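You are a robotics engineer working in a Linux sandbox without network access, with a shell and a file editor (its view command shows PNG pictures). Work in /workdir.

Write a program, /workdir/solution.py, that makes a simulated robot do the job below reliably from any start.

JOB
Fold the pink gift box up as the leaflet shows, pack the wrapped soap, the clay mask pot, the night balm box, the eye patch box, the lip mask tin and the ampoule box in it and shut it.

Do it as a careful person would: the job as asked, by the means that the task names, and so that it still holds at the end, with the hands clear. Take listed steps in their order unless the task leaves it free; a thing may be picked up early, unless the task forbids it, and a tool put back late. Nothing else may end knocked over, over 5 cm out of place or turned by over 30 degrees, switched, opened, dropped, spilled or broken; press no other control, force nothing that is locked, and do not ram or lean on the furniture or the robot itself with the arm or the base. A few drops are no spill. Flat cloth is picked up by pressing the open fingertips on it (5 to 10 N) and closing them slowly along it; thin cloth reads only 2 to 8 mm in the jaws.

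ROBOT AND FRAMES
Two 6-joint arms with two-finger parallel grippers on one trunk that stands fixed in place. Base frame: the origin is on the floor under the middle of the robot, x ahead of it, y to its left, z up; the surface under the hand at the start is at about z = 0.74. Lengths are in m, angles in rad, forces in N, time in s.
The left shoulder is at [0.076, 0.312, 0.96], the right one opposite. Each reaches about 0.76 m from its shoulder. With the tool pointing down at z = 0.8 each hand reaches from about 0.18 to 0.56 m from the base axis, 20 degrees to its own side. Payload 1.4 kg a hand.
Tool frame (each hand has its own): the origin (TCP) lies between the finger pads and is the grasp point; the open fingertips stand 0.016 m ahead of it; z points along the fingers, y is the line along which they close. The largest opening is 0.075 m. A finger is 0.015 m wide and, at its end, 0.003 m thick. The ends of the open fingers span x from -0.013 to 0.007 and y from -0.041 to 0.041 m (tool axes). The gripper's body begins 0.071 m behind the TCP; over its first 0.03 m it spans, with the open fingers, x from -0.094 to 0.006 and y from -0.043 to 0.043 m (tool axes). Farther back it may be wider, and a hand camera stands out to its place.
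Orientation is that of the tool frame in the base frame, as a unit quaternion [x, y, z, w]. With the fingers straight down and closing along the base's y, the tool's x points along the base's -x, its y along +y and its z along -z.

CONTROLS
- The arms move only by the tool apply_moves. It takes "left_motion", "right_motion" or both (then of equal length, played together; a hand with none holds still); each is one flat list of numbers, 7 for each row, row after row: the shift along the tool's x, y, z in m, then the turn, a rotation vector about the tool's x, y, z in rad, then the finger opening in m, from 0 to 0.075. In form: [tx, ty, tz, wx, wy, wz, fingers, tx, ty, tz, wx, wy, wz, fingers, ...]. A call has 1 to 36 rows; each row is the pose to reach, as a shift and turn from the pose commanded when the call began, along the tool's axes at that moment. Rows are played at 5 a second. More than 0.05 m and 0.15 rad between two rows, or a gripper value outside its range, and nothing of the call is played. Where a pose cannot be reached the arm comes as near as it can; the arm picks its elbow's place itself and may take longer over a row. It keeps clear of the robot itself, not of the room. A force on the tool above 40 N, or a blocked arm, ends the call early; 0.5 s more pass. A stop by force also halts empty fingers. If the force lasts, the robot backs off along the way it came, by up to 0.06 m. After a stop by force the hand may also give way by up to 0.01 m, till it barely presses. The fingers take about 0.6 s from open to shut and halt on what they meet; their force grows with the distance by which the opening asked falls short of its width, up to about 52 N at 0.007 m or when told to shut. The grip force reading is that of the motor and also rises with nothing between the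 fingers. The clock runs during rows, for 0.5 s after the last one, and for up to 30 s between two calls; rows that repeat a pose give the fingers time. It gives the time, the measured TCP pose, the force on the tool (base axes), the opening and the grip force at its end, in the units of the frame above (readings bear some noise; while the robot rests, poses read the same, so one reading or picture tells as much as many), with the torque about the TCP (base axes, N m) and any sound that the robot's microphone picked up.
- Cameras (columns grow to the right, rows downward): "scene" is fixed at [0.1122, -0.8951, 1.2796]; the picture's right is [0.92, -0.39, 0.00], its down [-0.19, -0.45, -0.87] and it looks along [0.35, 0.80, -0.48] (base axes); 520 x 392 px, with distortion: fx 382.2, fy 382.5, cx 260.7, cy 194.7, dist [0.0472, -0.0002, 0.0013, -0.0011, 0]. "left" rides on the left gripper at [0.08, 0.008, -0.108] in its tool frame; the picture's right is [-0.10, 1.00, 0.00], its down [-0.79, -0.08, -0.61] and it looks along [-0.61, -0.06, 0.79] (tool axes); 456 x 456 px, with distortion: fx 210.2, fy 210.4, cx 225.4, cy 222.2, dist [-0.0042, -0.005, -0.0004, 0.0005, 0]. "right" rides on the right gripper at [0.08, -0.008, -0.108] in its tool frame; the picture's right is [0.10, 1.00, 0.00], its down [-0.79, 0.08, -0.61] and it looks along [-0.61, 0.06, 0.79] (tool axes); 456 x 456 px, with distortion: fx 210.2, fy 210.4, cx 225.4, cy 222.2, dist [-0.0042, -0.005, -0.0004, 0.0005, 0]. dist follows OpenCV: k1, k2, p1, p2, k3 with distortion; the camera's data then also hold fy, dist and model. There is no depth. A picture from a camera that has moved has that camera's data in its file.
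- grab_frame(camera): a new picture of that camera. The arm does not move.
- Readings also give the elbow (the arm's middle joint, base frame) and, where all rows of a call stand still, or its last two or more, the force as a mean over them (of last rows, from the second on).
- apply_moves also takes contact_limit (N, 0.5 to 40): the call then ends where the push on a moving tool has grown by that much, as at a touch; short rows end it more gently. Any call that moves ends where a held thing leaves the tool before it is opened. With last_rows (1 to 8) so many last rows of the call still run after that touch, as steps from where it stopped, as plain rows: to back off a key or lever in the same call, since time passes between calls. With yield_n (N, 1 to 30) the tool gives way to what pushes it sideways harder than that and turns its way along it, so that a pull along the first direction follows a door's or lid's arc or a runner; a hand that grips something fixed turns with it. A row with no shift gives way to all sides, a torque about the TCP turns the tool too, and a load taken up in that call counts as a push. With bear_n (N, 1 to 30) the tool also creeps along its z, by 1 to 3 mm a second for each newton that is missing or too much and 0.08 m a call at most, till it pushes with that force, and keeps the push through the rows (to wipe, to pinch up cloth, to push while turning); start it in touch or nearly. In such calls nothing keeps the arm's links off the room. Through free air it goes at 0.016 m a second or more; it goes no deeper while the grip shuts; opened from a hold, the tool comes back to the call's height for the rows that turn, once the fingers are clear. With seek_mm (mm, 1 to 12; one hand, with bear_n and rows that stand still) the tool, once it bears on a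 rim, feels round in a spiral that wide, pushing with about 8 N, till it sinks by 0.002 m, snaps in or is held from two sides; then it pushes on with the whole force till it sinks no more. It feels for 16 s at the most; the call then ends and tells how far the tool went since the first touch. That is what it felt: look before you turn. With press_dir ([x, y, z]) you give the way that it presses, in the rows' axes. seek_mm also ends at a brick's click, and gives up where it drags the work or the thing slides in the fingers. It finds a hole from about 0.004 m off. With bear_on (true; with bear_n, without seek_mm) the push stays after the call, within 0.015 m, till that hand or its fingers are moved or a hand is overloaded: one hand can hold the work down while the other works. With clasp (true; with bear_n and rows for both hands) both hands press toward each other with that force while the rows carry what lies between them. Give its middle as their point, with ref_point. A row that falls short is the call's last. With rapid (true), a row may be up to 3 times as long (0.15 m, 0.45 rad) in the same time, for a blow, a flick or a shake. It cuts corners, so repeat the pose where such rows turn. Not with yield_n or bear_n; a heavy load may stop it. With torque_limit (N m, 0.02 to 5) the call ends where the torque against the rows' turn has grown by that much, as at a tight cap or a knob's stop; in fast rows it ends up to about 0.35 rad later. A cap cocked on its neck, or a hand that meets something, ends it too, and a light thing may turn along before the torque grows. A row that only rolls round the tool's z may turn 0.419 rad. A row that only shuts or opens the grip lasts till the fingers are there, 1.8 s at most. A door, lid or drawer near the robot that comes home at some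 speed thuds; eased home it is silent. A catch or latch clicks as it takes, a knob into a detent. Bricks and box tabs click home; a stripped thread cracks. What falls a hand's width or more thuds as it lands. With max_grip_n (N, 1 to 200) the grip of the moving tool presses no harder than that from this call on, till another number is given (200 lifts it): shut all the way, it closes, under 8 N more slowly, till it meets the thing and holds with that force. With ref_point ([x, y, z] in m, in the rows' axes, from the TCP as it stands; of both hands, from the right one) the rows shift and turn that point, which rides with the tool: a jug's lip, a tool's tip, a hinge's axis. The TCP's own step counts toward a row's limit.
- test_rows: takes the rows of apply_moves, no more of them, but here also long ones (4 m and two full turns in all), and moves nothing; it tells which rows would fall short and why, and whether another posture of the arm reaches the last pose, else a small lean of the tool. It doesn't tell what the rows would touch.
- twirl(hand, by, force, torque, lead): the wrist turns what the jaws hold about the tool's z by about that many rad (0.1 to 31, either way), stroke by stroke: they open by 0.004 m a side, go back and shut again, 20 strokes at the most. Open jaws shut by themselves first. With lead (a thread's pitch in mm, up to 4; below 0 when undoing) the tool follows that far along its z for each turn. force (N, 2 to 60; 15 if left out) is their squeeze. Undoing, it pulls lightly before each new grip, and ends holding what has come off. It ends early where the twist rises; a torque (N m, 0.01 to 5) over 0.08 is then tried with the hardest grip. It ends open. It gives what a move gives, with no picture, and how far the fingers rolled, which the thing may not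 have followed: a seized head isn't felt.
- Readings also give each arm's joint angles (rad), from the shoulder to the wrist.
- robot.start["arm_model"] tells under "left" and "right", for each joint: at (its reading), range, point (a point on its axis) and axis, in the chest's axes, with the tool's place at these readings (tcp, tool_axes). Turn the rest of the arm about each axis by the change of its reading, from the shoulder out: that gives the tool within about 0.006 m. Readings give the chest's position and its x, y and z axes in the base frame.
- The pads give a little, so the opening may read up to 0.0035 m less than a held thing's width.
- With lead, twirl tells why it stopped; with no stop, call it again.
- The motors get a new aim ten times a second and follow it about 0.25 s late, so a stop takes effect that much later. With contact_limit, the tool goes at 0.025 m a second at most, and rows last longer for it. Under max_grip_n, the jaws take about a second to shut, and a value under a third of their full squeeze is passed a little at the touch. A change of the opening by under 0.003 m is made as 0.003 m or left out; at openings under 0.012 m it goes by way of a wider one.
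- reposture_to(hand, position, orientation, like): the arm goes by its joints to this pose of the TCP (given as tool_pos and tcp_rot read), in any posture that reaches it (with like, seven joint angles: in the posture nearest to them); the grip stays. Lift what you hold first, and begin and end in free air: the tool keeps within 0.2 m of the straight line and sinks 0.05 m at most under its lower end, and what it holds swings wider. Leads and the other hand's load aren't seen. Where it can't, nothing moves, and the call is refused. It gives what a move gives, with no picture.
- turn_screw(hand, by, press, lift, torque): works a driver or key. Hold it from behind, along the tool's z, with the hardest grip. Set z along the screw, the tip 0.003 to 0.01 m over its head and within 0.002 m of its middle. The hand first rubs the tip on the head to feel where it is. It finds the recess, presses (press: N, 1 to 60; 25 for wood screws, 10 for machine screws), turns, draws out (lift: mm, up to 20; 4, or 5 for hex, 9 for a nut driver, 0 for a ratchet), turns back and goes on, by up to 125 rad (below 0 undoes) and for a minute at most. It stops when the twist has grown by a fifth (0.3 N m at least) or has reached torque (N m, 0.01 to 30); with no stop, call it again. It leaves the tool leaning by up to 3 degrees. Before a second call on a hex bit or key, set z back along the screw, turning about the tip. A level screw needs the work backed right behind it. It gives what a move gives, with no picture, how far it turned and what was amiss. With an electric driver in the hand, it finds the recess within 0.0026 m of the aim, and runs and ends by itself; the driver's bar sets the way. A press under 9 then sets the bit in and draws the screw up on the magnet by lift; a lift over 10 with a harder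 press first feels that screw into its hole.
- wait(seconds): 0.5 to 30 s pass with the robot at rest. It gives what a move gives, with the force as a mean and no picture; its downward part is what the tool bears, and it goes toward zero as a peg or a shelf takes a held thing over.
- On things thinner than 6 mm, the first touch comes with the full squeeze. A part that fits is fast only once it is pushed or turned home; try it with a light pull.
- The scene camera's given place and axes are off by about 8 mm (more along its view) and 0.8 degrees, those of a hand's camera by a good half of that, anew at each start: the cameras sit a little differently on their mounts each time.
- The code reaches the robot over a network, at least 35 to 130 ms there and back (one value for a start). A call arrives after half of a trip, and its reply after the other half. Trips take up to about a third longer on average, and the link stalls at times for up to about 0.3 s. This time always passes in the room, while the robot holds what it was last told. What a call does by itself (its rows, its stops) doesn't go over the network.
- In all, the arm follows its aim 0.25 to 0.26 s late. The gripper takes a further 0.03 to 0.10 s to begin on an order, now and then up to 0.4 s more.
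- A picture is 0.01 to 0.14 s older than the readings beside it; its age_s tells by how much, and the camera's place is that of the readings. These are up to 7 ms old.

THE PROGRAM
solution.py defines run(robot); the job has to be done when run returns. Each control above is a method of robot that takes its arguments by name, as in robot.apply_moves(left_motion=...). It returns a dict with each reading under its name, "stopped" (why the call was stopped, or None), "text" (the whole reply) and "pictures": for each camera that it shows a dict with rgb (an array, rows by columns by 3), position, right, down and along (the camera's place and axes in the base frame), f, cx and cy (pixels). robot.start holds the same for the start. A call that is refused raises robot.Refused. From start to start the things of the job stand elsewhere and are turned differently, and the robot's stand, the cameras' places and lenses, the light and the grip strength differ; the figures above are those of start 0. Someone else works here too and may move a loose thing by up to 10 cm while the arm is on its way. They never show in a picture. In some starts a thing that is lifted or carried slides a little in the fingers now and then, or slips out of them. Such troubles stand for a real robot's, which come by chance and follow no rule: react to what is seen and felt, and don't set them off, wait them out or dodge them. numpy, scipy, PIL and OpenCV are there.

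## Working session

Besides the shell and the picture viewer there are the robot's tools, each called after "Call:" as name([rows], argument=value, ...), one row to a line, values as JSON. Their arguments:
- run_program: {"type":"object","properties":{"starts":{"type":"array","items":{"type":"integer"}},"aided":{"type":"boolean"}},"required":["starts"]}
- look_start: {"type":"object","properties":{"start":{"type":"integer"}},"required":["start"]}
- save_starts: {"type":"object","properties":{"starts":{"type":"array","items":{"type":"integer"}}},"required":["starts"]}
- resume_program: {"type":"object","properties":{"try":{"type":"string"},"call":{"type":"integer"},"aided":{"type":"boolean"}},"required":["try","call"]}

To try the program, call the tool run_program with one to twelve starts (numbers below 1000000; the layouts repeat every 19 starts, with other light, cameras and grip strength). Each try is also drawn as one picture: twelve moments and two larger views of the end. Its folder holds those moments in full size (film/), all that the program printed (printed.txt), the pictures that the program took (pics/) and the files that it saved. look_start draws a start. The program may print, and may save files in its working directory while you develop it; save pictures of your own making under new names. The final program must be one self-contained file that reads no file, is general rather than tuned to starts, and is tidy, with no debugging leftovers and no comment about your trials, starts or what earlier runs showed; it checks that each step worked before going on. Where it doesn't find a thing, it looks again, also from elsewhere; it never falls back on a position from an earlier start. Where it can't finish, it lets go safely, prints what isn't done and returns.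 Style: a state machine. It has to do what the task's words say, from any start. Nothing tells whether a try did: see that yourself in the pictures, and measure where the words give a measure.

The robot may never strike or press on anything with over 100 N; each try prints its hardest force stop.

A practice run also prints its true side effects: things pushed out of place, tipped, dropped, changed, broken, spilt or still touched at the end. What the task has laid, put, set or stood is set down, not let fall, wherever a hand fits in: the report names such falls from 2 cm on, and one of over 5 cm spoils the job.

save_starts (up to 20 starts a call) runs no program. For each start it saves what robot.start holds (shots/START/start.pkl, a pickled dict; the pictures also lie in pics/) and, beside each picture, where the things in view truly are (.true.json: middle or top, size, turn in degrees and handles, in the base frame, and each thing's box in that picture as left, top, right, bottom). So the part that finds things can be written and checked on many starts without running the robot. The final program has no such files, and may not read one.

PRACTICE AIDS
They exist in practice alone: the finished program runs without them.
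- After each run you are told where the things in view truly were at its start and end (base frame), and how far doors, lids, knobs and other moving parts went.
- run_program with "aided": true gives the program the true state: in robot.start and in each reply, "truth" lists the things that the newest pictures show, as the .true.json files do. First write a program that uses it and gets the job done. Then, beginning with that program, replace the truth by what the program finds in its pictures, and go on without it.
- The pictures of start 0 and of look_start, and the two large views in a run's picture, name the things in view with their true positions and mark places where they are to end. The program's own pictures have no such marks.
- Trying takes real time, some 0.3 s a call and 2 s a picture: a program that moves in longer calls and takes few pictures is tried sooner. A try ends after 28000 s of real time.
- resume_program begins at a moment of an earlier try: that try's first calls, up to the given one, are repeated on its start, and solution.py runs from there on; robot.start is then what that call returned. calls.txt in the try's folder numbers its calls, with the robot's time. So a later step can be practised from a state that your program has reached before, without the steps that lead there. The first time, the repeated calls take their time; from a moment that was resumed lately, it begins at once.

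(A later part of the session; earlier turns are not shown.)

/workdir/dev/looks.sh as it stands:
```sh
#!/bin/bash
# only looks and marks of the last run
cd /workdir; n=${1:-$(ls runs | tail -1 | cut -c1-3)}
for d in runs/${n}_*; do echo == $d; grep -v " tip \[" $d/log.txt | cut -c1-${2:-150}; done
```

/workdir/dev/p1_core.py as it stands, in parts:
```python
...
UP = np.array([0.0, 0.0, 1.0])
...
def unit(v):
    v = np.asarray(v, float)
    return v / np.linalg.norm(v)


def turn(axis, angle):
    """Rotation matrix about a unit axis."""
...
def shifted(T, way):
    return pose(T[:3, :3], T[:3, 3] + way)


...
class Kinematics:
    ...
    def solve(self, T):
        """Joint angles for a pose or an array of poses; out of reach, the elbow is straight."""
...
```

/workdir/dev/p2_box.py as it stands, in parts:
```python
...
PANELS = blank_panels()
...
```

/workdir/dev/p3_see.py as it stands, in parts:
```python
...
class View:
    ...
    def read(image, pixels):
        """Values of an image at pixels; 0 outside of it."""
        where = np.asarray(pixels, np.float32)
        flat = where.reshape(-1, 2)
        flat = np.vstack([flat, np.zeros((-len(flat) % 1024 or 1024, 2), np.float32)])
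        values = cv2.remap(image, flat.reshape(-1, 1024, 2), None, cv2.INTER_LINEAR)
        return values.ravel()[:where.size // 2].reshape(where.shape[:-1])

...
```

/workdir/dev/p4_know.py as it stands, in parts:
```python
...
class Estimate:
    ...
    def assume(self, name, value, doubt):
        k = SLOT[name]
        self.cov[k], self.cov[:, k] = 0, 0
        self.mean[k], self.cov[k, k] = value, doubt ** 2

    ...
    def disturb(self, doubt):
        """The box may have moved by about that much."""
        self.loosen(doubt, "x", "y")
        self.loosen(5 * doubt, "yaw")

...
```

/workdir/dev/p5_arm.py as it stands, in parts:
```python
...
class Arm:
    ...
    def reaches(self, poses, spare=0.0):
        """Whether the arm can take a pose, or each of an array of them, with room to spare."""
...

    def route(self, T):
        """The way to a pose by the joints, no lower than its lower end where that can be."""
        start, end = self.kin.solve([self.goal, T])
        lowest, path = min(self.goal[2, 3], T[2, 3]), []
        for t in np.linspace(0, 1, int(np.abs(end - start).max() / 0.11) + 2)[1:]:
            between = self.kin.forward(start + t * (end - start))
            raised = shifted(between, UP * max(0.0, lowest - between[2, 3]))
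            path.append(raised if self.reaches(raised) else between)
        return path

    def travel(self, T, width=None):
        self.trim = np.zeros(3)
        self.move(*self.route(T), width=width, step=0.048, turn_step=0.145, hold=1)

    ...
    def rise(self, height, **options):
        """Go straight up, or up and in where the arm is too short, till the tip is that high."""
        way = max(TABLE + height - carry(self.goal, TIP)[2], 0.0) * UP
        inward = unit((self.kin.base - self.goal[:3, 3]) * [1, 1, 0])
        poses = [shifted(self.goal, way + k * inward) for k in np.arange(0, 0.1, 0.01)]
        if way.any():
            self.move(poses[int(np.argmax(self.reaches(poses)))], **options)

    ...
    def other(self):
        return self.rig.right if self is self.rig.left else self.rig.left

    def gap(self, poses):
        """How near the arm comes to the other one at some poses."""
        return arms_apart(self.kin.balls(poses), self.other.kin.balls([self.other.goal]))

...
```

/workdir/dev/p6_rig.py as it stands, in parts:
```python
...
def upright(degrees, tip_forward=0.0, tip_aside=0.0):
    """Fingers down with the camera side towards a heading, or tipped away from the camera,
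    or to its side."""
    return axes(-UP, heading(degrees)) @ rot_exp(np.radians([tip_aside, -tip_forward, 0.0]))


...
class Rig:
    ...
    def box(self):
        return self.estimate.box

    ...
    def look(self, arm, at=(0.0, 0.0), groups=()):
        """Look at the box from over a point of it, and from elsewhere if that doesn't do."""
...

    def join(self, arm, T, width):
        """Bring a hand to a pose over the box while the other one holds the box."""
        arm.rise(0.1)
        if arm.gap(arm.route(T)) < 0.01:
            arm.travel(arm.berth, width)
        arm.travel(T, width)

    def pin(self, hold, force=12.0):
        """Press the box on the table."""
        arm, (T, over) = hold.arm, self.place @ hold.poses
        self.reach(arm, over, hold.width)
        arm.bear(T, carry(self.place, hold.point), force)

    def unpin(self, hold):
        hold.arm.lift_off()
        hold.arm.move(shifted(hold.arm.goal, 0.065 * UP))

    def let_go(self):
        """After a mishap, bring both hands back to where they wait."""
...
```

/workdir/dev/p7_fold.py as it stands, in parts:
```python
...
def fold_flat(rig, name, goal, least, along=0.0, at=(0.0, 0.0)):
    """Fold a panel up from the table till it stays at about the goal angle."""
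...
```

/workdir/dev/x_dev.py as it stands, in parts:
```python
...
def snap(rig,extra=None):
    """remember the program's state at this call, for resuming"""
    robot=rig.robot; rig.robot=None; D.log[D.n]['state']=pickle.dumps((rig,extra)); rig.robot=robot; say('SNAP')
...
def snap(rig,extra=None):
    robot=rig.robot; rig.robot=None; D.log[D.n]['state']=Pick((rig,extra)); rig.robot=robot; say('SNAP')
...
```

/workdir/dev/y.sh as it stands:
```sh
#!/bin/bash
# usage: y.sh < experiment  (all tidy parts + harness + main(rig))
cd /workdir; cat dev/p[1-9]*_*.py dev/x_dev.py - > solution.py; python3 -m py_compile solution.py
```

```bash
cd /workdir; python3 - <<'E'
s=open('dev/p5_arm.py').read()
s=s.replace('''    def route(self, T):
        """The way to a pose by the joints, no lower than its lower end where that can be."""
        start, end = self.kin.solve([self.goal, T])
        lowest, path = min(self.goal[2, 3], T[2, 3]), []
''','''    def route(self, T, since=None):
        """The way to a pose by the joints, no lower than its lower end where that can be."""
        since = self.goal if since is None else since
        start, end = self.kin.solve([since, T])
        lowest, path = min(since[2, 3], T[2, 3]), []
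''')
open('dev/p5_arm.py','w').write(s)
s=open('dev/p6_rig.py').read()
a=s.index('    def join(self'); b=s.index('    def pin(self')
s=s[:a]+'''    def join(self, arm, T, width):
        """Bring a hand to a pose over the box, round the other one, which holds the box."""
        arm.rise(0.1)
        enough = min(0.015, arm.gap([T]) - 0.002, arm.gap([arm.goal]) - 0.002)
        away = unit((arm.kin.base - arm.other.kin.base) + (T - arm.other.goal)[:3, 3] * [3, 3, 0])
        shifts = [far * turn(UP, angle) @ away + up * UP for far in (0.06, 0.12, 0.18)
                  for up in (0.02, 0.08) for angle in (0.0, 0.8, -0.8)]
        detours = [[]] + [[shifted(T, way)] for way in shifts] + [
            [shifted(arm.goal, way), shifted(T, way)] for way in shifts] + [[arm.berth]]
        for stops in detours:
            legs = zip([*stops, T], [arm.goal, *stops])
            if all(arm.reaches(end) and arm.gap(arm.route(end, since)) > enough
                   for end, since in legs):
                break
        for stop in (*stops, T):
            arm.travel(stop, width)

'''+s[b:]
open('dev/p6_rig.py','w').write(s)
E
dev/y.sh < /tmp/e.py
```

```text
(no output)
```

Call:
resume_program(try="047_start5", call=390, aided=true)

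```text
start 5: the program ran to its end; ended at 645 s after 23 calls; force stops 0; side effects: none; picture: runs/051_start5/film.png
truly, at the start (base frame, m): pink gift box middle [0.446, -0.199, 0.741], turned 176.0 degrees; wrapped soap middle [0.505, 0.244, 0.755], turned -86.0 degrees; pink gift box inside top [0.446, -0.2, 0.742], turned 176.0 degrees; clay mask pot middle [0.52, 0.155, 0.755], turned -69.0 degrees; night balm box middle [0.599, 0.169, 0.755], turned -87.0 degrees; eye patch box middle [0.426, 0.231, 0.754], turned -77.0 degrees; lip mask tin middle [0.441, 0.142, 0.753], turned -90.0 degrees; ampoule box middle [0.584, 0.257, 0.753], turned -78.0 degrees; pink gift box right front ear middle [0.332, -0.089, 0.741], turned to -0.0 degrees (shut 90.0, open 0.0); pink gift box right side middle [0.324, -0.19, 0.741], turned to 0.0 degrees (shut 90.0, open 0.0); goods tray middle [0.512, 0.2, 0.747], turned -81.0 degrees; pink gift box inner wall middle [0.458, -0.042, 0.741], turned to -0.0 degrees (shut 90.0, open 0.0); pink gift box wall top middle [0.456, -0.07, 0.741], turned to -0.0 degrees (shut 90.0, open 0.0); pink gift box front wall middle [0.453, -0.099, 0.741], turned to -0.0 degrees (shut 90.0, open 0.0); pink gift box right back ear middle [0.317, -0.29, 0.741], turned to 0.0 degrees (shut 90.0, open 0.0); pink gift box back wall middle [0.438, -0.299, 0.741], turned to -0.0 degrees (shut 90.0, open 0.0)
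truly, at the end (base frame, m): pink gift box middle [0.381, -0.155, 0.741], turned 180.0 degrees; wrapped soap middle [0.505, 0.244, 0.755], turned -86.0 degrees; pink gift box inside top [0.381, -0.157, 0.742], turned 180.0 degrees; clay mask pot middle [0.52, 0.155, 0.755], turned -69.0 degrees; night balm box middle [0.599, 0.169, 0.755], turned -87.0 degrees; eye patch box middle [0.426, 0.231, 0.754], turned -77.0 degrees; lip mask tin middle [0.441, 0.142, 0.753], turned -90.0 degrees; ampoule box middle [0.584, 0.257, 0.753], turned -78.0 degrees; pink gift box wall top middle [0.382, -0.083, 0.793], turned to 86.4 degrees (shut 90.0, open 0.0); pink gift box inner wall middle [0.382, -0.086, 0.768], turned to 92.8 degrees (shut 90.0, open 0.0); pink gift box front wall middle [0.382, -0.08, 0.767], turned to 89.5 degrees (shut 90.0, open 0.0); pink gift box right front ear middle [0.315, -0.082, 0.767], turned to 89.6 degrees (shut 90.0, open 0.0); pink gift box right side middle [0.285, -0.155, 0.767], turned to 89.2 degrees (shut 90.0, open 0.0); pink gift box left side middle [0.478, -0.156, 0.767], turned to 89.2 degrees (shut 90.0, open 0.0); pink gift box left back ear middle [0.45, -0.234, 0.767], turned to 78.2 degrees (shut 90.0, open 0.0); pink gift box right back ear middle [0.312, -0.232, 0.767], turned to 78.8 degrees (shut 90.0, open 0.0)
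truly, parts that move: pink gift box right front ear turns from 90 (shut) to 0 (open) degrees: -0 at the start, -0 to 90 on the way, 89.6 at the end; pink gift box right side turns from 90 (shut) to 0 (open) degrees: 0 at the start, 0 to 89.2 on the way, 89.2 at the end; pink gift box inner wall turns from 90 (shut) to 0 (open) degrees: -0 at the start, -0 to 127.4 on the way, 92.8 at the end; pink gift box wall top turns from 90 (shut) to 0 (open) degrees: -0 at the start, -0 to 88.1 on the way, 86.4 at the end; pink gift box front wall turns from 90 (shut) to 0 (open) degrees: -0 at the start, -0 to 90.5 on the way, 89.5 at the end; pink gift box right back ear turns from 90 (shut) to 0 (open) degrees: 0 at the start, 0 to 78.8 on the way, 78.8 at the end; pink gift box back wall turns from 90 (shut) to 0 (open) degrees: -0 at the start, -0 to 0.6 on the way, 0.6 at the end; pink gift box left front ear turns from 90 (shut) to 0 (open) degrees: 89.9 at the start, 89.6 to 90 on the way, 89.6 at the end
```

```bash
cd /workdir; dev/looks.sh 051 190
```

```text
== runs/051_start5
#390 (np.float64(0.024999999999999998), np.float64(0.037731737297259406), -0.06, -25, (0.05, 105, (0, 0)))
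#395 S [-64  75  25] w 5.9 g 13 [-2.  2. -1.] [-2.  2. -1.] front=90.5 top=53.3 inner=126.1 near=88.2 far=88.2 nfe=90.0 ffe=89.6?
#397 -0.06864004483545438 [0.429 0.691 1.576 0.875 1.571 1.738] [ 0.054  0.23   2.117  0.653  0.932 -1.197]
#401 S [44 73 63] w 5.9 g 12 [-5. -2.  1.] [-1.  0. -1.] front=90.5 top=54.0 inner=125.4 near=88.3 far=88.2 nfe=90.0 ffe=90.0
#401 SNAP
#402 S [43 72 56] w 5.9 g 13 [ 3.  0. 12.] [-0.  0. -1.] front=90.5 top=54.4 inner=125.1 near=88.3 far=88.3 nfe=90.0 ffe=90.0
#403 S [43 72 55] w 5.9 g 13 [-1. -1. 16.] [-0.  0. -3.] front=90.5 top=54.7 inner=124.8 near=88.3 far=88.3 nfe=90.0 ffe=90.0
#404 S [43 71 54] w 5.9 g 12 [-1.  1. 22.] [-1.  1. -5.] front=90.5 top=55.1 inner=124.4 near=88.3 far=88.3 nfe=90.0 ffe=90.0
#405 S [41 69 51] w 5.9 g 12 [-2.  1. 26.] [ 0.  0. -6.] front=90.5 top=55.5 inner=124.0 near=88.3 far=88.3 nfe=90.0 ffe=90.0
#406 S [40 69 48] w 5.9 g 12 [ 1.  1. 28.] [-0.  0. -6.] front=90.4 top=55.8 inner=123.7 near=88.3 far=88.3 nfe=90.0 ffe=90.0
#407 S [39 68 46] w 5.9 g 12 [ 2.  1. 32.] [ 0. -0. -8.] front=90.4 top=57.1 inner=122.5 near=88.3 far=88.3 nfe=90.0 ffe=90.0
#408 S [39 66 45] w 6.2 g 14 [-3. -1. 35.] [ 0.  0. -4.] front=90.4 top=67.3 inner=112.7 near=88.6 far=88.6 nfe=90.0 ffe=90.0
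#409 SOUND click, click
#409 S [39 65 44] w 12.0 g 0 [-2.  0. 34.] [-0. -0. -0.] front=90.5 top=87.4 inner=91.8 near=89.2 far=89.2 nfe=90.0 ffe=90.0
#410 S [39 65 44] w 6.2 g 11 [-2.  0. 34.] [1. 0. 0.] front=90.5 top=88.1 inner=92.4 near=89.2 far=89.2 nfe=90.0 ffe=90.0
#411 S [39 69 55] w 6.2 g 12 [-1. -0. -2.] [-0.  0.  0.] front=90.4 top=88.1 inner=92.4 near=89.2 far=89.2 nfe=90.0 ffe=90.0
#412 S [-63  75  24] w 40.3 g 0 [-0.  0.  0.] [-0.  0.  0.] front=89.5 top=86.4 inner=92.8 near=89.2 far=89.2 nfe=89.6 ffe=89.6
#413 S [-60  70  85] w 40.3 g 0 [ 0. -1. -2.] [ 0. -1. -2.] front=89.5 top=86.4 inner=92.8 near=89.2 far=89.2 nfe=89.6 ffe=89.6
#413 SNAP
```

```bash
cd /workdir
cat > /tmp/e.py <<'E'
RESUME=('051_start5',413)
def main(rig,extra):
    E=rig.estimate
    for n in ('front','top','inner','near','far','near front ear','far front ear'): E.assume(n,np.radians(89.5),0.01)
    E.disturb(0.005)
    rig.let_go()
    rig.look(rig.right,(0,-0.1))
    for name in ('far wing','near wing'):
        fold_flat(rig,name,82,68,-0.015*PANELS[name].axis[1],(0,-0.2)); snap(rig,1)
    fold_flat(rig,'flap',82,68,0,(0,-0.22)); snap(rig,1)
E
dev/y.sh < /tmp/e.py
```

```text
(no output)
```

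Call:
resume_program(try="051_start5", call=413, aided=true)

```text
start 5: the program ran to its end; ended at 929 s after 240 calls; force stops 0; side effects: none; picture: runs/052_start5/film.png
truly, at the start (base frame, m): pink gift box middle [0.446, -0.199, 0.741], turned 176.0 degrees; wrapped soap middle [0.505, 0.244, 0.755], turned -86.0 degrees; pink gift box inside top [0.446, -0.2, 0.742], turned 176.0 degrees; clay mask pot middle [0.52, 0.155, 0.755], turned -69.0 degrees; night balm box middle [0.599, 0.169, 0.755], turned -87.0 degrees; eye patch box middle [0.426, 0.231, 0.754], turned -77.0 degrees; lip mask tin middle [0.441, 0.142, 0.753], turned -90.0 degrees; ampoule box middle [0.584, 0.257, 0.753], turned -78.0 degrees; pink gift box right front ear middle [0.332, -0.089, 0.741], turned to -0.0 degrees (shut 90.0, open 0.0); pink gift box right side middle [0.324, -0.19, 0.741], turned to 0.0 degrees (shut 90.0, open 0.0); goods tray middle [0.512, 0.2, 0.747], turned -81.0 degrees; pink gift box inner wall middle [0.458, -0.042, 0.741], turned to -0.0 degrees (shut 90.0, open 0.0); pink gift box wall top middle [0.456, -0.07, 0.741], turned to -0.0 degrees (shut 90.0, open 0.0); pink gift box front wall middle [0.453, -0.099, 0.741], turned to -0.0 degrees (shut 90.0, open 0.0); pink gift box right back ear middle [0.317, -0.29, 0.741], turned to 0.0 degrees (shut 90.0, open 0.0); pink gift box back wall middle [0.438, -0.299, 0.741], turned to -0.0 degrees (shut 90.0, open 0.0)
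truly, at the end (base frame, m): pink gift box middle [0.332, -0.212, 0.741], turned -170.0 degrees; wrapped soap middle [0.505, 0.244, 0.755], turned -86.0 degrees; pink gift box inside top [0.333, -0.213, 0.742], turned -170.0 degrees; clay mask pot middle [0.52, 0.155, 0.755], turned -69.0 degrees; night balm box middle [0.599, 0.169, 0.755], turned -87.0 degrees; eye patch box middle [0.426, 0.231, 0.754], turned -77.0 degrees; lip mask tin middle [0.441, 0.142, 0.753], turned -90.0 degrees; ampoule box middle [0.584, 0.257, 0.753], turned -78.0 degrees; pink gift box wall top middle [0.319, -0.141, 0.793], turned to 86.3 degrees (shut 90.0, open 0.0); pink gift box inner wall middle [0.32, -0.144, 0.768], turned to 92.9 degrees (shut 90.0, open 0.0); pink gift box left side middle [0.427, -0.195, 0.767], turned to 89.2 degrees (shut 90.0, open 0.0); pink gift box front wall middle [0.319, -0.138, 0.767], turned to 89.5 degrees (shut 90.0, open 0.0); pink gift box left back ear middle [0.415, -0.276, 0.767], turned to 78.1 degrees (shut 90.0, open 0.0); pink gift box right front ear middle [0.253, -0.153, 0.767], turned to 89.6 degrees (shut 90.0, open 0.0); pink gift box right side middle [0.238, -0.23, 0.767], turned to 89.2 degrees (shut 90.0, open 0.0); pink gift box right back ear middle [0.279, -0.301, 0.767], turned to 78.7 degrees (shut 90.0, open 0.0)
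truly, parts that move: pink gift box right front ear turns from 90 (shut) to 0 (open) degrees: -0 at the start, -0 to 90 on the way, 89.6 at the end; pink gift box right side turns from 90 (shut) to 0 (open) degrees: 0 at the start, 0 to 89.2 on the way, 89.2 at the end; pink gift box inner wall turns from 90 (shut) to 0 (open) degrees: -0 at the start, -0 to 127.4 on the way, 92.9 at the end; pink gift box wall top turns from 90 (shut) to 0 (open) degrees: -0 at the start, -0 to 88.1 on the way, 86.3 at the end; pink gift box front wall turns from 90 (shut) to 0 (open) degrees: -0 at the start, -0 to 90.5 on the way, 89.5 at the end; pink gift box right back ear turns from 90 (shut) to 0 (open) degrees: 0 at the start, 0 to 78.8 on the way, 78.7 at the end; pink gift box back wall turns from 90 (shut) to 0 (open) degrees: -0 at the start, -0.1 to 0.6 on the way, 0 at the end; pink gift box left front ear turns from 90 (shut) to 0 (open) degrees: 89.9 at the start, 89.6 to 90 on the way, 89.6 at the end
```

```bash
cd /workdir; dev/looks.sh 052 400 | sed -E 's/near [0-9]+.*top [0-9]+\/[0-9]+\?? inner [0-9]+\/[0-9]+\??//; s/[nf][fb]e [0-9]+\/[0-9]+\?? //g'
```

```text
== runs/052_start5
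#423 LOOK good True 0.53 at 0.385 -0.161 -1 err [ 3.6 -4.2 -0.7]  0.2s
#441 LOOK good True 0.55 at 0.387 -0.163 -1 err [ 2.6 -5.6 -0.7]  fw 3/1 0.4s
#459 LOOK good True 0.53 at 0.388 -0.162 -1 err [ 4.1 -4.6  0.1]  fw 20/16 0.4s
#476 LOOK good True 0.47 at 0.304 -0.215 10 err [ 2.3 -2.7  0.1]  fw 19/16? 0.2s
#491 LOOK good True 0.54 at 0.322 -0.222 11 err [ 0.4 -8.1 -0.4]  fw 77/76 0.8s
#491 SNAP
#507 LOOK good True 0.58 at 0.335 -0.218 10 err [ 1.2 -3.6  0.4]  fw 77/76? 0.2s
#520 LOOK good True 0.57 at 0.334 -0.218 10 err [ 1.1 -3.6  0.3]  fw 77/76? 0.2s
#534 LOOK good True 0.56 at 0.334 -0.218 10 err [ 1.1 -3.8  0.4]  fw 77/76? 0.3s
#548 LOOK good True 0.57 at 0.334 -0.217 10 err [ 0.8 -3.5  0.4]  fw 77/76? 0.3s
#561 LOOK good True 0.57 at 0.334 -0.217 10 err [ 0.5 -3.3  0.4]  fw 77/76? 0.3s
#574 LOOK good True 0.56 at 0.334 -0.217 10 err [ 1.7 -3.4  0.4]  fw 77/76? 0.2s
#587 LOOK good True 0.57 at 0.334 -0.217 10 err [ 1.6 -3.3  0.4]  fw 77/76? 0.2s
#600 LOOK good True 0.57 at 0.334 -0.218 10 err [ 1.7 -3.6  0.4]  fw 77/76? 0.2s
#613 LOOK good True 0.56 at 0.334 -0.217 10 err [ 2.  -3.2  0.4]  fw 76/76? 0.2s
#627 LOOK good True 0.56 at 0.334 -0.218 10 err [ 1.4 -3.7  0.4]  fw 76/76? 0.2s
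#640 LOOK good True 0.57 at 0.333 -0.217 11 err [ 1.1 -2.6  0.5]  fw 76/76? 0.2s
#653 LOOK good True 0.57 at 0.334 -0.217 10 err [ 1.6 -3.4  0.4]  fw 76/76? 0.2s
#653 TROUBLE there is no room to bring the near wing panel within reach
```

```bash
cd /workdir; ls; ls dev; wc -l dev/p*.py
```

```text
__pycache__
dev
pics
runs
shots
solution.py
start0
v
an1.py
an2.py
base0.py
cl.py
e_scrape.py
fitk.py
fitk2.py
fl.sh
kin0.py
last.sh
lib.py
looks.sh
mont.py
old_claw.py
p1_core.py
p2_box.py
p3_see.py
p4_know.py
p5_arm.py
p5_room.py
p6_rig.py
p7_fold.py
p8_wall.py
rect.py
show.py
t1.py
t10.py
t11.py
t12.py
t13.py
t14.py
t15.py
t16.py
t17.py
t18.py
t19.py
t2.py
t20.py
t3.py
t4.py
t5.py
t6.py
t7.py
t8.py
t9.py
tilt.py
top.py
tr.sh
x.sh
x_bot.py
x_dev.py
y.sh
  167 dev/p1_core.py
  122 dev/p2_box.py
  258 dev/p3_see.py
  170 dev/p4_know.py
  242 dev/p5_arm.py
   42 dev/p5_room.py
  258 dev/p6_rig.py
  308 dev/p7_fold.py
  143 dev/p8_wall.py
 1710 total
```

```bash
cd /workdir; cat dev/p1_core.py dev/p2_box.py
```

```text
import contextlib
import itertools
import math

import cv2
import numpy as np
from scipy.linalg import block_diag
from scipy.spatial.transform import Rotation

HANDS = ("left", "right")
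UP = np.array([0.0, 0.0, 1.0])
OPEN = 0.075
TIP = np.array([0.0, 0.0, 0.016])       # end of the shut fingers, tool frame


# ---------------------------------------------------------------- geometry

def unit(v):
    v = np.asarray(v, float)
    return v / np.linalg.norm(v)


def turn(axis, angle):
    """Rotation matrix about a unit axis."""
    x, y, z = axis
    c, s = math.cos(angle), math.sin(angle)
    k = 1 - c
    return np.array([[c + x * x * k, x * y * k - z * s, x * z * k + y * s],
                     [y * x * k + z * s, c + y * y * k, y * z * k - x * s],
                     [z * x * k - y * s, z * y * k + x * s, c + z * z * k]])


def rot_exp(w):
    angle = math.sqrt(w[0] ** 2 + w[1] ** 2 + w[2] ** 2)
    return np.eye(3) if angle < 1e-12 else turn(np.asarray(w) / angle, angle)


def rot_log(R):
    w = 0.5 * np.array([R[2, 1] - R[1, 2], R[0, 2] - R[2, 0], R[1, 0] - R[0, 1]])
    s, c = math.sqrt(w @ w), 0.5 * (R[0, 0] + R[1, 1] + R[2, 2] - 1)
    if c < -0.99:
        return Rotation.from_matrix(R).as_rotvec()
    return w if s < 1e-9 else w * (math.atan2(s, c) / s)


def pose(R=None, p=(0.0, 0.0, 0.0)):
    T = np.eye(4)
    if R is not None:
        T[:3, :3] = R
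    T[:3, 3] = p
    return T


def inverse(T):
    return pose(T[:3, :3].T, -T[:3, :3].T @ T[:3, 3])


def carry(T, points):
    return np.asarray(points, float) @ T[:3, :3].T + T[:3, 3]


def shifted(T, way):
    return pose(T[:3, :3], T[:3, 3] + way)


def twisted(T, twist, pivot):
    """A pose shifted by twist[:3] and turned by twist[3:] about a pivot."""
    R = rot_exp(twist[3:])
    return pose(R, pivot - R @ pivot + twist[:3]) @ T


def blend(A, B, t):
    R = A[:3, :3] @ rot_exp(t * rot_log(A[:3, :3].T @ B[:3, :3]))
    return pose(R, A[:3, 3] + t * (B[:3, 3] - A[:3, 3]))


def apart(A, B):
    """Distance and angle between two poses."""
    return (float(np.linalg.norm(A[:3, 3] - B[:3, 3])),
            float(np.linalg.norm(rot_log(A[:3, :3].T @ B[:3, :3]))))


def axes(z, x):
    """Tool axes with the fingers along z and the camera side towards x."""
    z = unit(z)
    x = unit(np.asarray(x, float) - z * (z @ x))
    return np.column_stack([x, np.cross(z, x), z])


def tool_at(point, R, contact=TIP):
    """Tool pose that puts a point of the tool at a place."""
    return pose(R, np.asarray(point, float) - R @ contact)


class Kinematics:
    """Forward and inverse kinematics of one arm, from the robot's own arm model."""
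    JOINTS = [0, 1, 3, 4, 5, 6]
    SQUARE = np.radians([0, 0, 90, 90, 90, 0])      # upper arm up, forearm ahead, fingers down

    def __init__(self, start, hand):
        model = start["arm_model"][hand]
        chest = np.array(start["chest position"])
        self.q0 = np.array(model["at"])[self.JOINTS]
        self.range = np.array(model["range"])[self.JOINTS]
        self.point = np.array(model["point"])[self.JOINTS] + chest
        self.axis = np.array([unit(model["axis"][j]) for j in self.JOINTS])
        R = Rotation.from_matrix(np.array(model["tool_axes"]).T).as_matrix()
        self.home = pose(R, np.array(model["tcp"]) + chest)
        tool, axis, point = self.chain(self.SQUARE)
        self.sense = np.sign(axis.sum(1)) * [1, 1, 1, 1, -1, -1]    # the arms mirror each other
        wrist = np.r_[point[5, :2], point[4, 2]]
        self.base, self.wrist = point[0] * [1, 1, 0], carry(inverse(tool), wrist)
        flat = (np.vstack([point[1:4], wrist]) - self.base) @ [1j, 0, 1]
        self.shoulder, self.links = flat[0], np.diff(flat)     # as z + ix in the arm's plane

    def chain(self, q):
        """Tool pose, and the axis and a point of each joint."""
        R, t = np.eye(3), np.zeros(3)
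        axis, point = np.empty((6, 3)), np.empty((6, 3))
        for j in range(6):
            axis[j], point[j] = R @ self.axis[j], R @ self.point[j] + t
            R = R @ turn(self.axis[j], q[j] - self.q0[j])
            t = point[j] - R @ self.point[j]
        return pose(R, t) @ self.home, axis, point

    def forward(self, q):
        return self.chain(q)[0]

    def jacobian(self, q):
        T, axis, point = self.chain(q)
        return np.vstack([np.cross(axis, T[:3, 3] - point).T, axis.T])

    def solve(self, T):
        """Joint angles for a pose or an array of poses; out of reach, the elbow is straight."""
        T = np.asarray(T)
        wrist = T[..., :3, :3] @ self.wrist + T[..., :3, 3] - self.base
        heading = np.arctan2(wrist[..., 1], wrist[..., 0])
        c, s = np.cos(heading)[..., None], np.sin(heading)[..., None]
        flat = T[..., 2, :3] + 1j * (c * T[..., 0, :3] + s * T[..., 1, :3])
        aside = c * T[..., 1, :3] - s * T[..., 0, :3]
        pitch = np.angle(-flat[..., 2])
        upper, fore, last = self.links
        span = (wrist[..., 2] + 1j * np.hypot(wrist[..., 0], wrist[..., 1])
                - last * np.exp(1j * pitch) - self.shoulder)
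        cosine = (abs(span) ** 2 - abs(upper) ** 2 - abs(fore) ** 2) / (2 * abs(upper * fore))
        elbow = np.arccos(np.clip(cosine, -1, 1)) - np.angle(fore / upper)
        shoulder = np.angle(span / (upper + fore * np.exp(1j * elbow)))
        ahead = (flat * np.exp(-1j * pitch)[..., None]).imag
        return self.SQUARE + self.sense * np.stack(
            [heading, shoulder, elbow, pitch - shoulder - elbow, -np.arcsin(aside[..., 2]),
             np.arctan2(ahead[..., 1], -ahead[..., 0])], -1)

    def balls(self, T):
        """Middles of the balls that cover the hand and the forearm, for an array of poses."""
        T = np.asarray(T)
        heading, shoulder, elbow, wrist = np.moveaxis(
            ((self.solve(T) - self.SQUARE) * self.sense)[..., :4], -1, 0)
        upper, fore, last = self.links
        first = self.shoulder + upper * np.exp(1j * shoulder)
        link, down = fore * np.exp(1j * (shoulder + elbow)), np.exp(1j * (shoulder + elbow + wrist))
        flat = np.stack([0.3 * link, 0.65 * link, link, link + last * down,
                         link + (last - 0.009 + 0.077j) * down], -1) + first[..., None]
        arm = self.base + np.stack([flat.imag * np.cos(heading)[..., None],
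                                    flat.imag * np.sin(heading)[..., None], flat.real], -1)
        hand = np.array([[-0.005, 0.03, -0.015, 1], [-0.005, -0.03, -0.015, 1],
                         [-0.044, 0, -0.1, 1], [0.065, 0, -0.1, 1]]) @ T[..., :3, :].swapaxes(-1, -2)
        return np.concatenate([arm, hand], -2)


# ---------------------------------------------------------------- the box

TABLE = 0.74
CARD = 0.0015                           # thickness of the card
MID = 0.00085                           # height of the creases over the table


class Panel:
    """A flat part of the blank. Measures are in mm in the flat blank: u across the
    sides, v towards the front wall, from the middle of the floor."""

    def __init__(self, parent, hinge, out, outline):
        self.parent = parent
        self.hinge = np.array([*hinge, 0.0]) / 1000
        self.out = np.array([*out, 0.0])
        self.axis = np.cross(self.out, UP)
        corners = np.array([[u, v, 0.0] for u, v in outline]) / 1000
        sides = np.roll(corners, -1, 0) - corners
        if np.cross(sides[0], sides[1])[2] < 0:
            corners = corners[::-1]
            sides = np.roll(corners, -1, 0) - corners
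        self.corners = corners
        self.normals = np.array([unit(np.cross(s, UP)) for s in sides])
        self.limits = (self.normals * corners).sum(1)
        self.length = float(((corners - self.hinge) @ self.out).max())
        rim = np.vstack([np.linspace(a, a + side, int(np.linalg.norm(side) / 0.005) + 2)
                         for a, side in zip(corners, sides)])
        self.rim = rim[(rim - self.hinge) @ self.out > 0.003] if parent else rim[:0]


def both_ways(half):
    return half + [(-u, v) for u, v in half[::-1]]


def blank_panels():
    panels = {
        "floor": Panel(None, (0, 0), (1, 0), both_ways([(96, -74.5), (96, 74.5)])),
        "front": Panel("floor", (0, 74.5), (0, 1), both_ways([(95.5, 74.5), (95.5, 126.5)])),
        "top": Panel("front", (0, 126.5), (0, 1), both_ways([(95.5, 126.5), (95.5, 131.3)])),
        "inner": Panel("top", (0, 131.3), (0, 1), both_ways([(93, 131.3), (93, 182.7)])),
        "back": Panel("floor", (0, -74.5), (0, -1), both_ways([(95.5, -126.5), (95.5, -74.5)])),
        "lid": Panel("back", (0, -126.5), (0, -1), both_ways([(92.5, -268.5), (92.5, -126.5)])),
        "flap": Panel("lid", (0, -268.5), (0, -1), both_ways([(76.5, -313.5), (87.6, -268.5)])),
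    }
    for name, s in (("near", -1), ("far", 1)):
        def mirror(outline):
            return [(s * u, v) for u, v in outline]
        panels[name] = Panel("floor", (s * 96, 0), (s, 0), mirror(
            [(96, -72.2), (148, -72.2), (148, 72.2), (96, 72.2)]))
        panels[name + " front ear"] = Panel(name, (s * 122, 72.2), (0, 1), mirror(
            [(97.6, 72.2), (146.8, 72.2), (146.8, 113), (135.7, 131.5), (97.6, 131.5)]))
        panels[name + " back ear"] = Panel(name, (s * 122, -72.2), (0, -1), mirror(
            [(97.6, -72.2), (146.8, -72.2), (146.8, -110.5), (135.7, -128.8), (97.6, -128.8)]))
        panels[name + " wing"] = Panel("lid", (s * 92.5, -197), (s, 0), mirror(
            [(92.5, -129), (136.2, -179), (136.2, -245.5), (92.5, -263.5)]))
    return panels


PANELS = blank_panels()
CREASES = [name for name in PANELS if name != "floor"]


def lineage(name):
    return [name] + lineage(PANELS[name].parent) if name else []


CARRIES = {crease: np.array([crease in lineage(name) for name in PANELS]) for crease in CREASES}


class Box:
    """Where the box stands and how far each crease is folded (rad)."""

    def __init__(self, x, y, yaw, folds=None):
        self.x, self.y, self.yaw = x, y, yaw
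        self.folds = dict.fromkeys(CREASES, 0.0) | (folds or {})

    def moved(self, x, y, yaw):
        return Box(x, y, yaw, self.folds)

    def turned(self, angle, point):
        """Turned about a point of its own."""
        way = turn(UP, self.yaw) @ (point - turn(UP, angle) @ point)
        return self.moved(self.x + way[0], self.y + way[1], self.yaw + angle)

    def folded(self, folds):
        return Box(self.x, self.y, self.yaw, self.folds | folds)

    def frame(self):
        return pose(turn(UP, self.yaw), [self.x, self.y, TABLE])

    def frames(self):
        """For each panel, the motion from the flat blank to where it is now."""
        frames = {"floor": self.frame() @ pose(p=UP * MID)}
        for name in CREASES:
            panel = PANELS[name]
            R = turn(panel.axis, self.folds[name])
            frames[name] = frames[panel.parent] @ pose(R, panel.hinge - R @ panel.hinge)
        return frames

    def corners(self):
        return np.vstack([carry(T, PANELS[name].corners) for name, T in self.frames().items()])

    def rims(self, *without):
        """Points on the edges of the panels that stand off the table."""
        points = np.vstack([carry(T, PANELS[name].rim) for name, T in self.frames().items()
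                            if name not in without])
        return points[points[:, 2] > TABLE + 0.008]


def first_hit(frames, origin, rays):
    """Number of the panel that each ray meets first, or -1."""
    nearest, hit = np.full(len(rays), np.inf), np.full(len(rays), -1)
    for k, (name, T) in enumerate(frames.items()):
        panel = PANELS[name]
        start, ways = carry(inverse(T), origin), rays @ T[:3, :3]
        depth = -start[2] / np.where(np.abs(ways[:, 2]) < 1e-9, 1e-9, ways[:, 2])
        inside = ((start + depth[:, None] * ways) @ panel.normals.T <= panel.limits).all(1)
        inside &= (depth > 0) & (depth < nearest)
        nearest[inside], hit[inside] = depth[inside], k
    return hit
```

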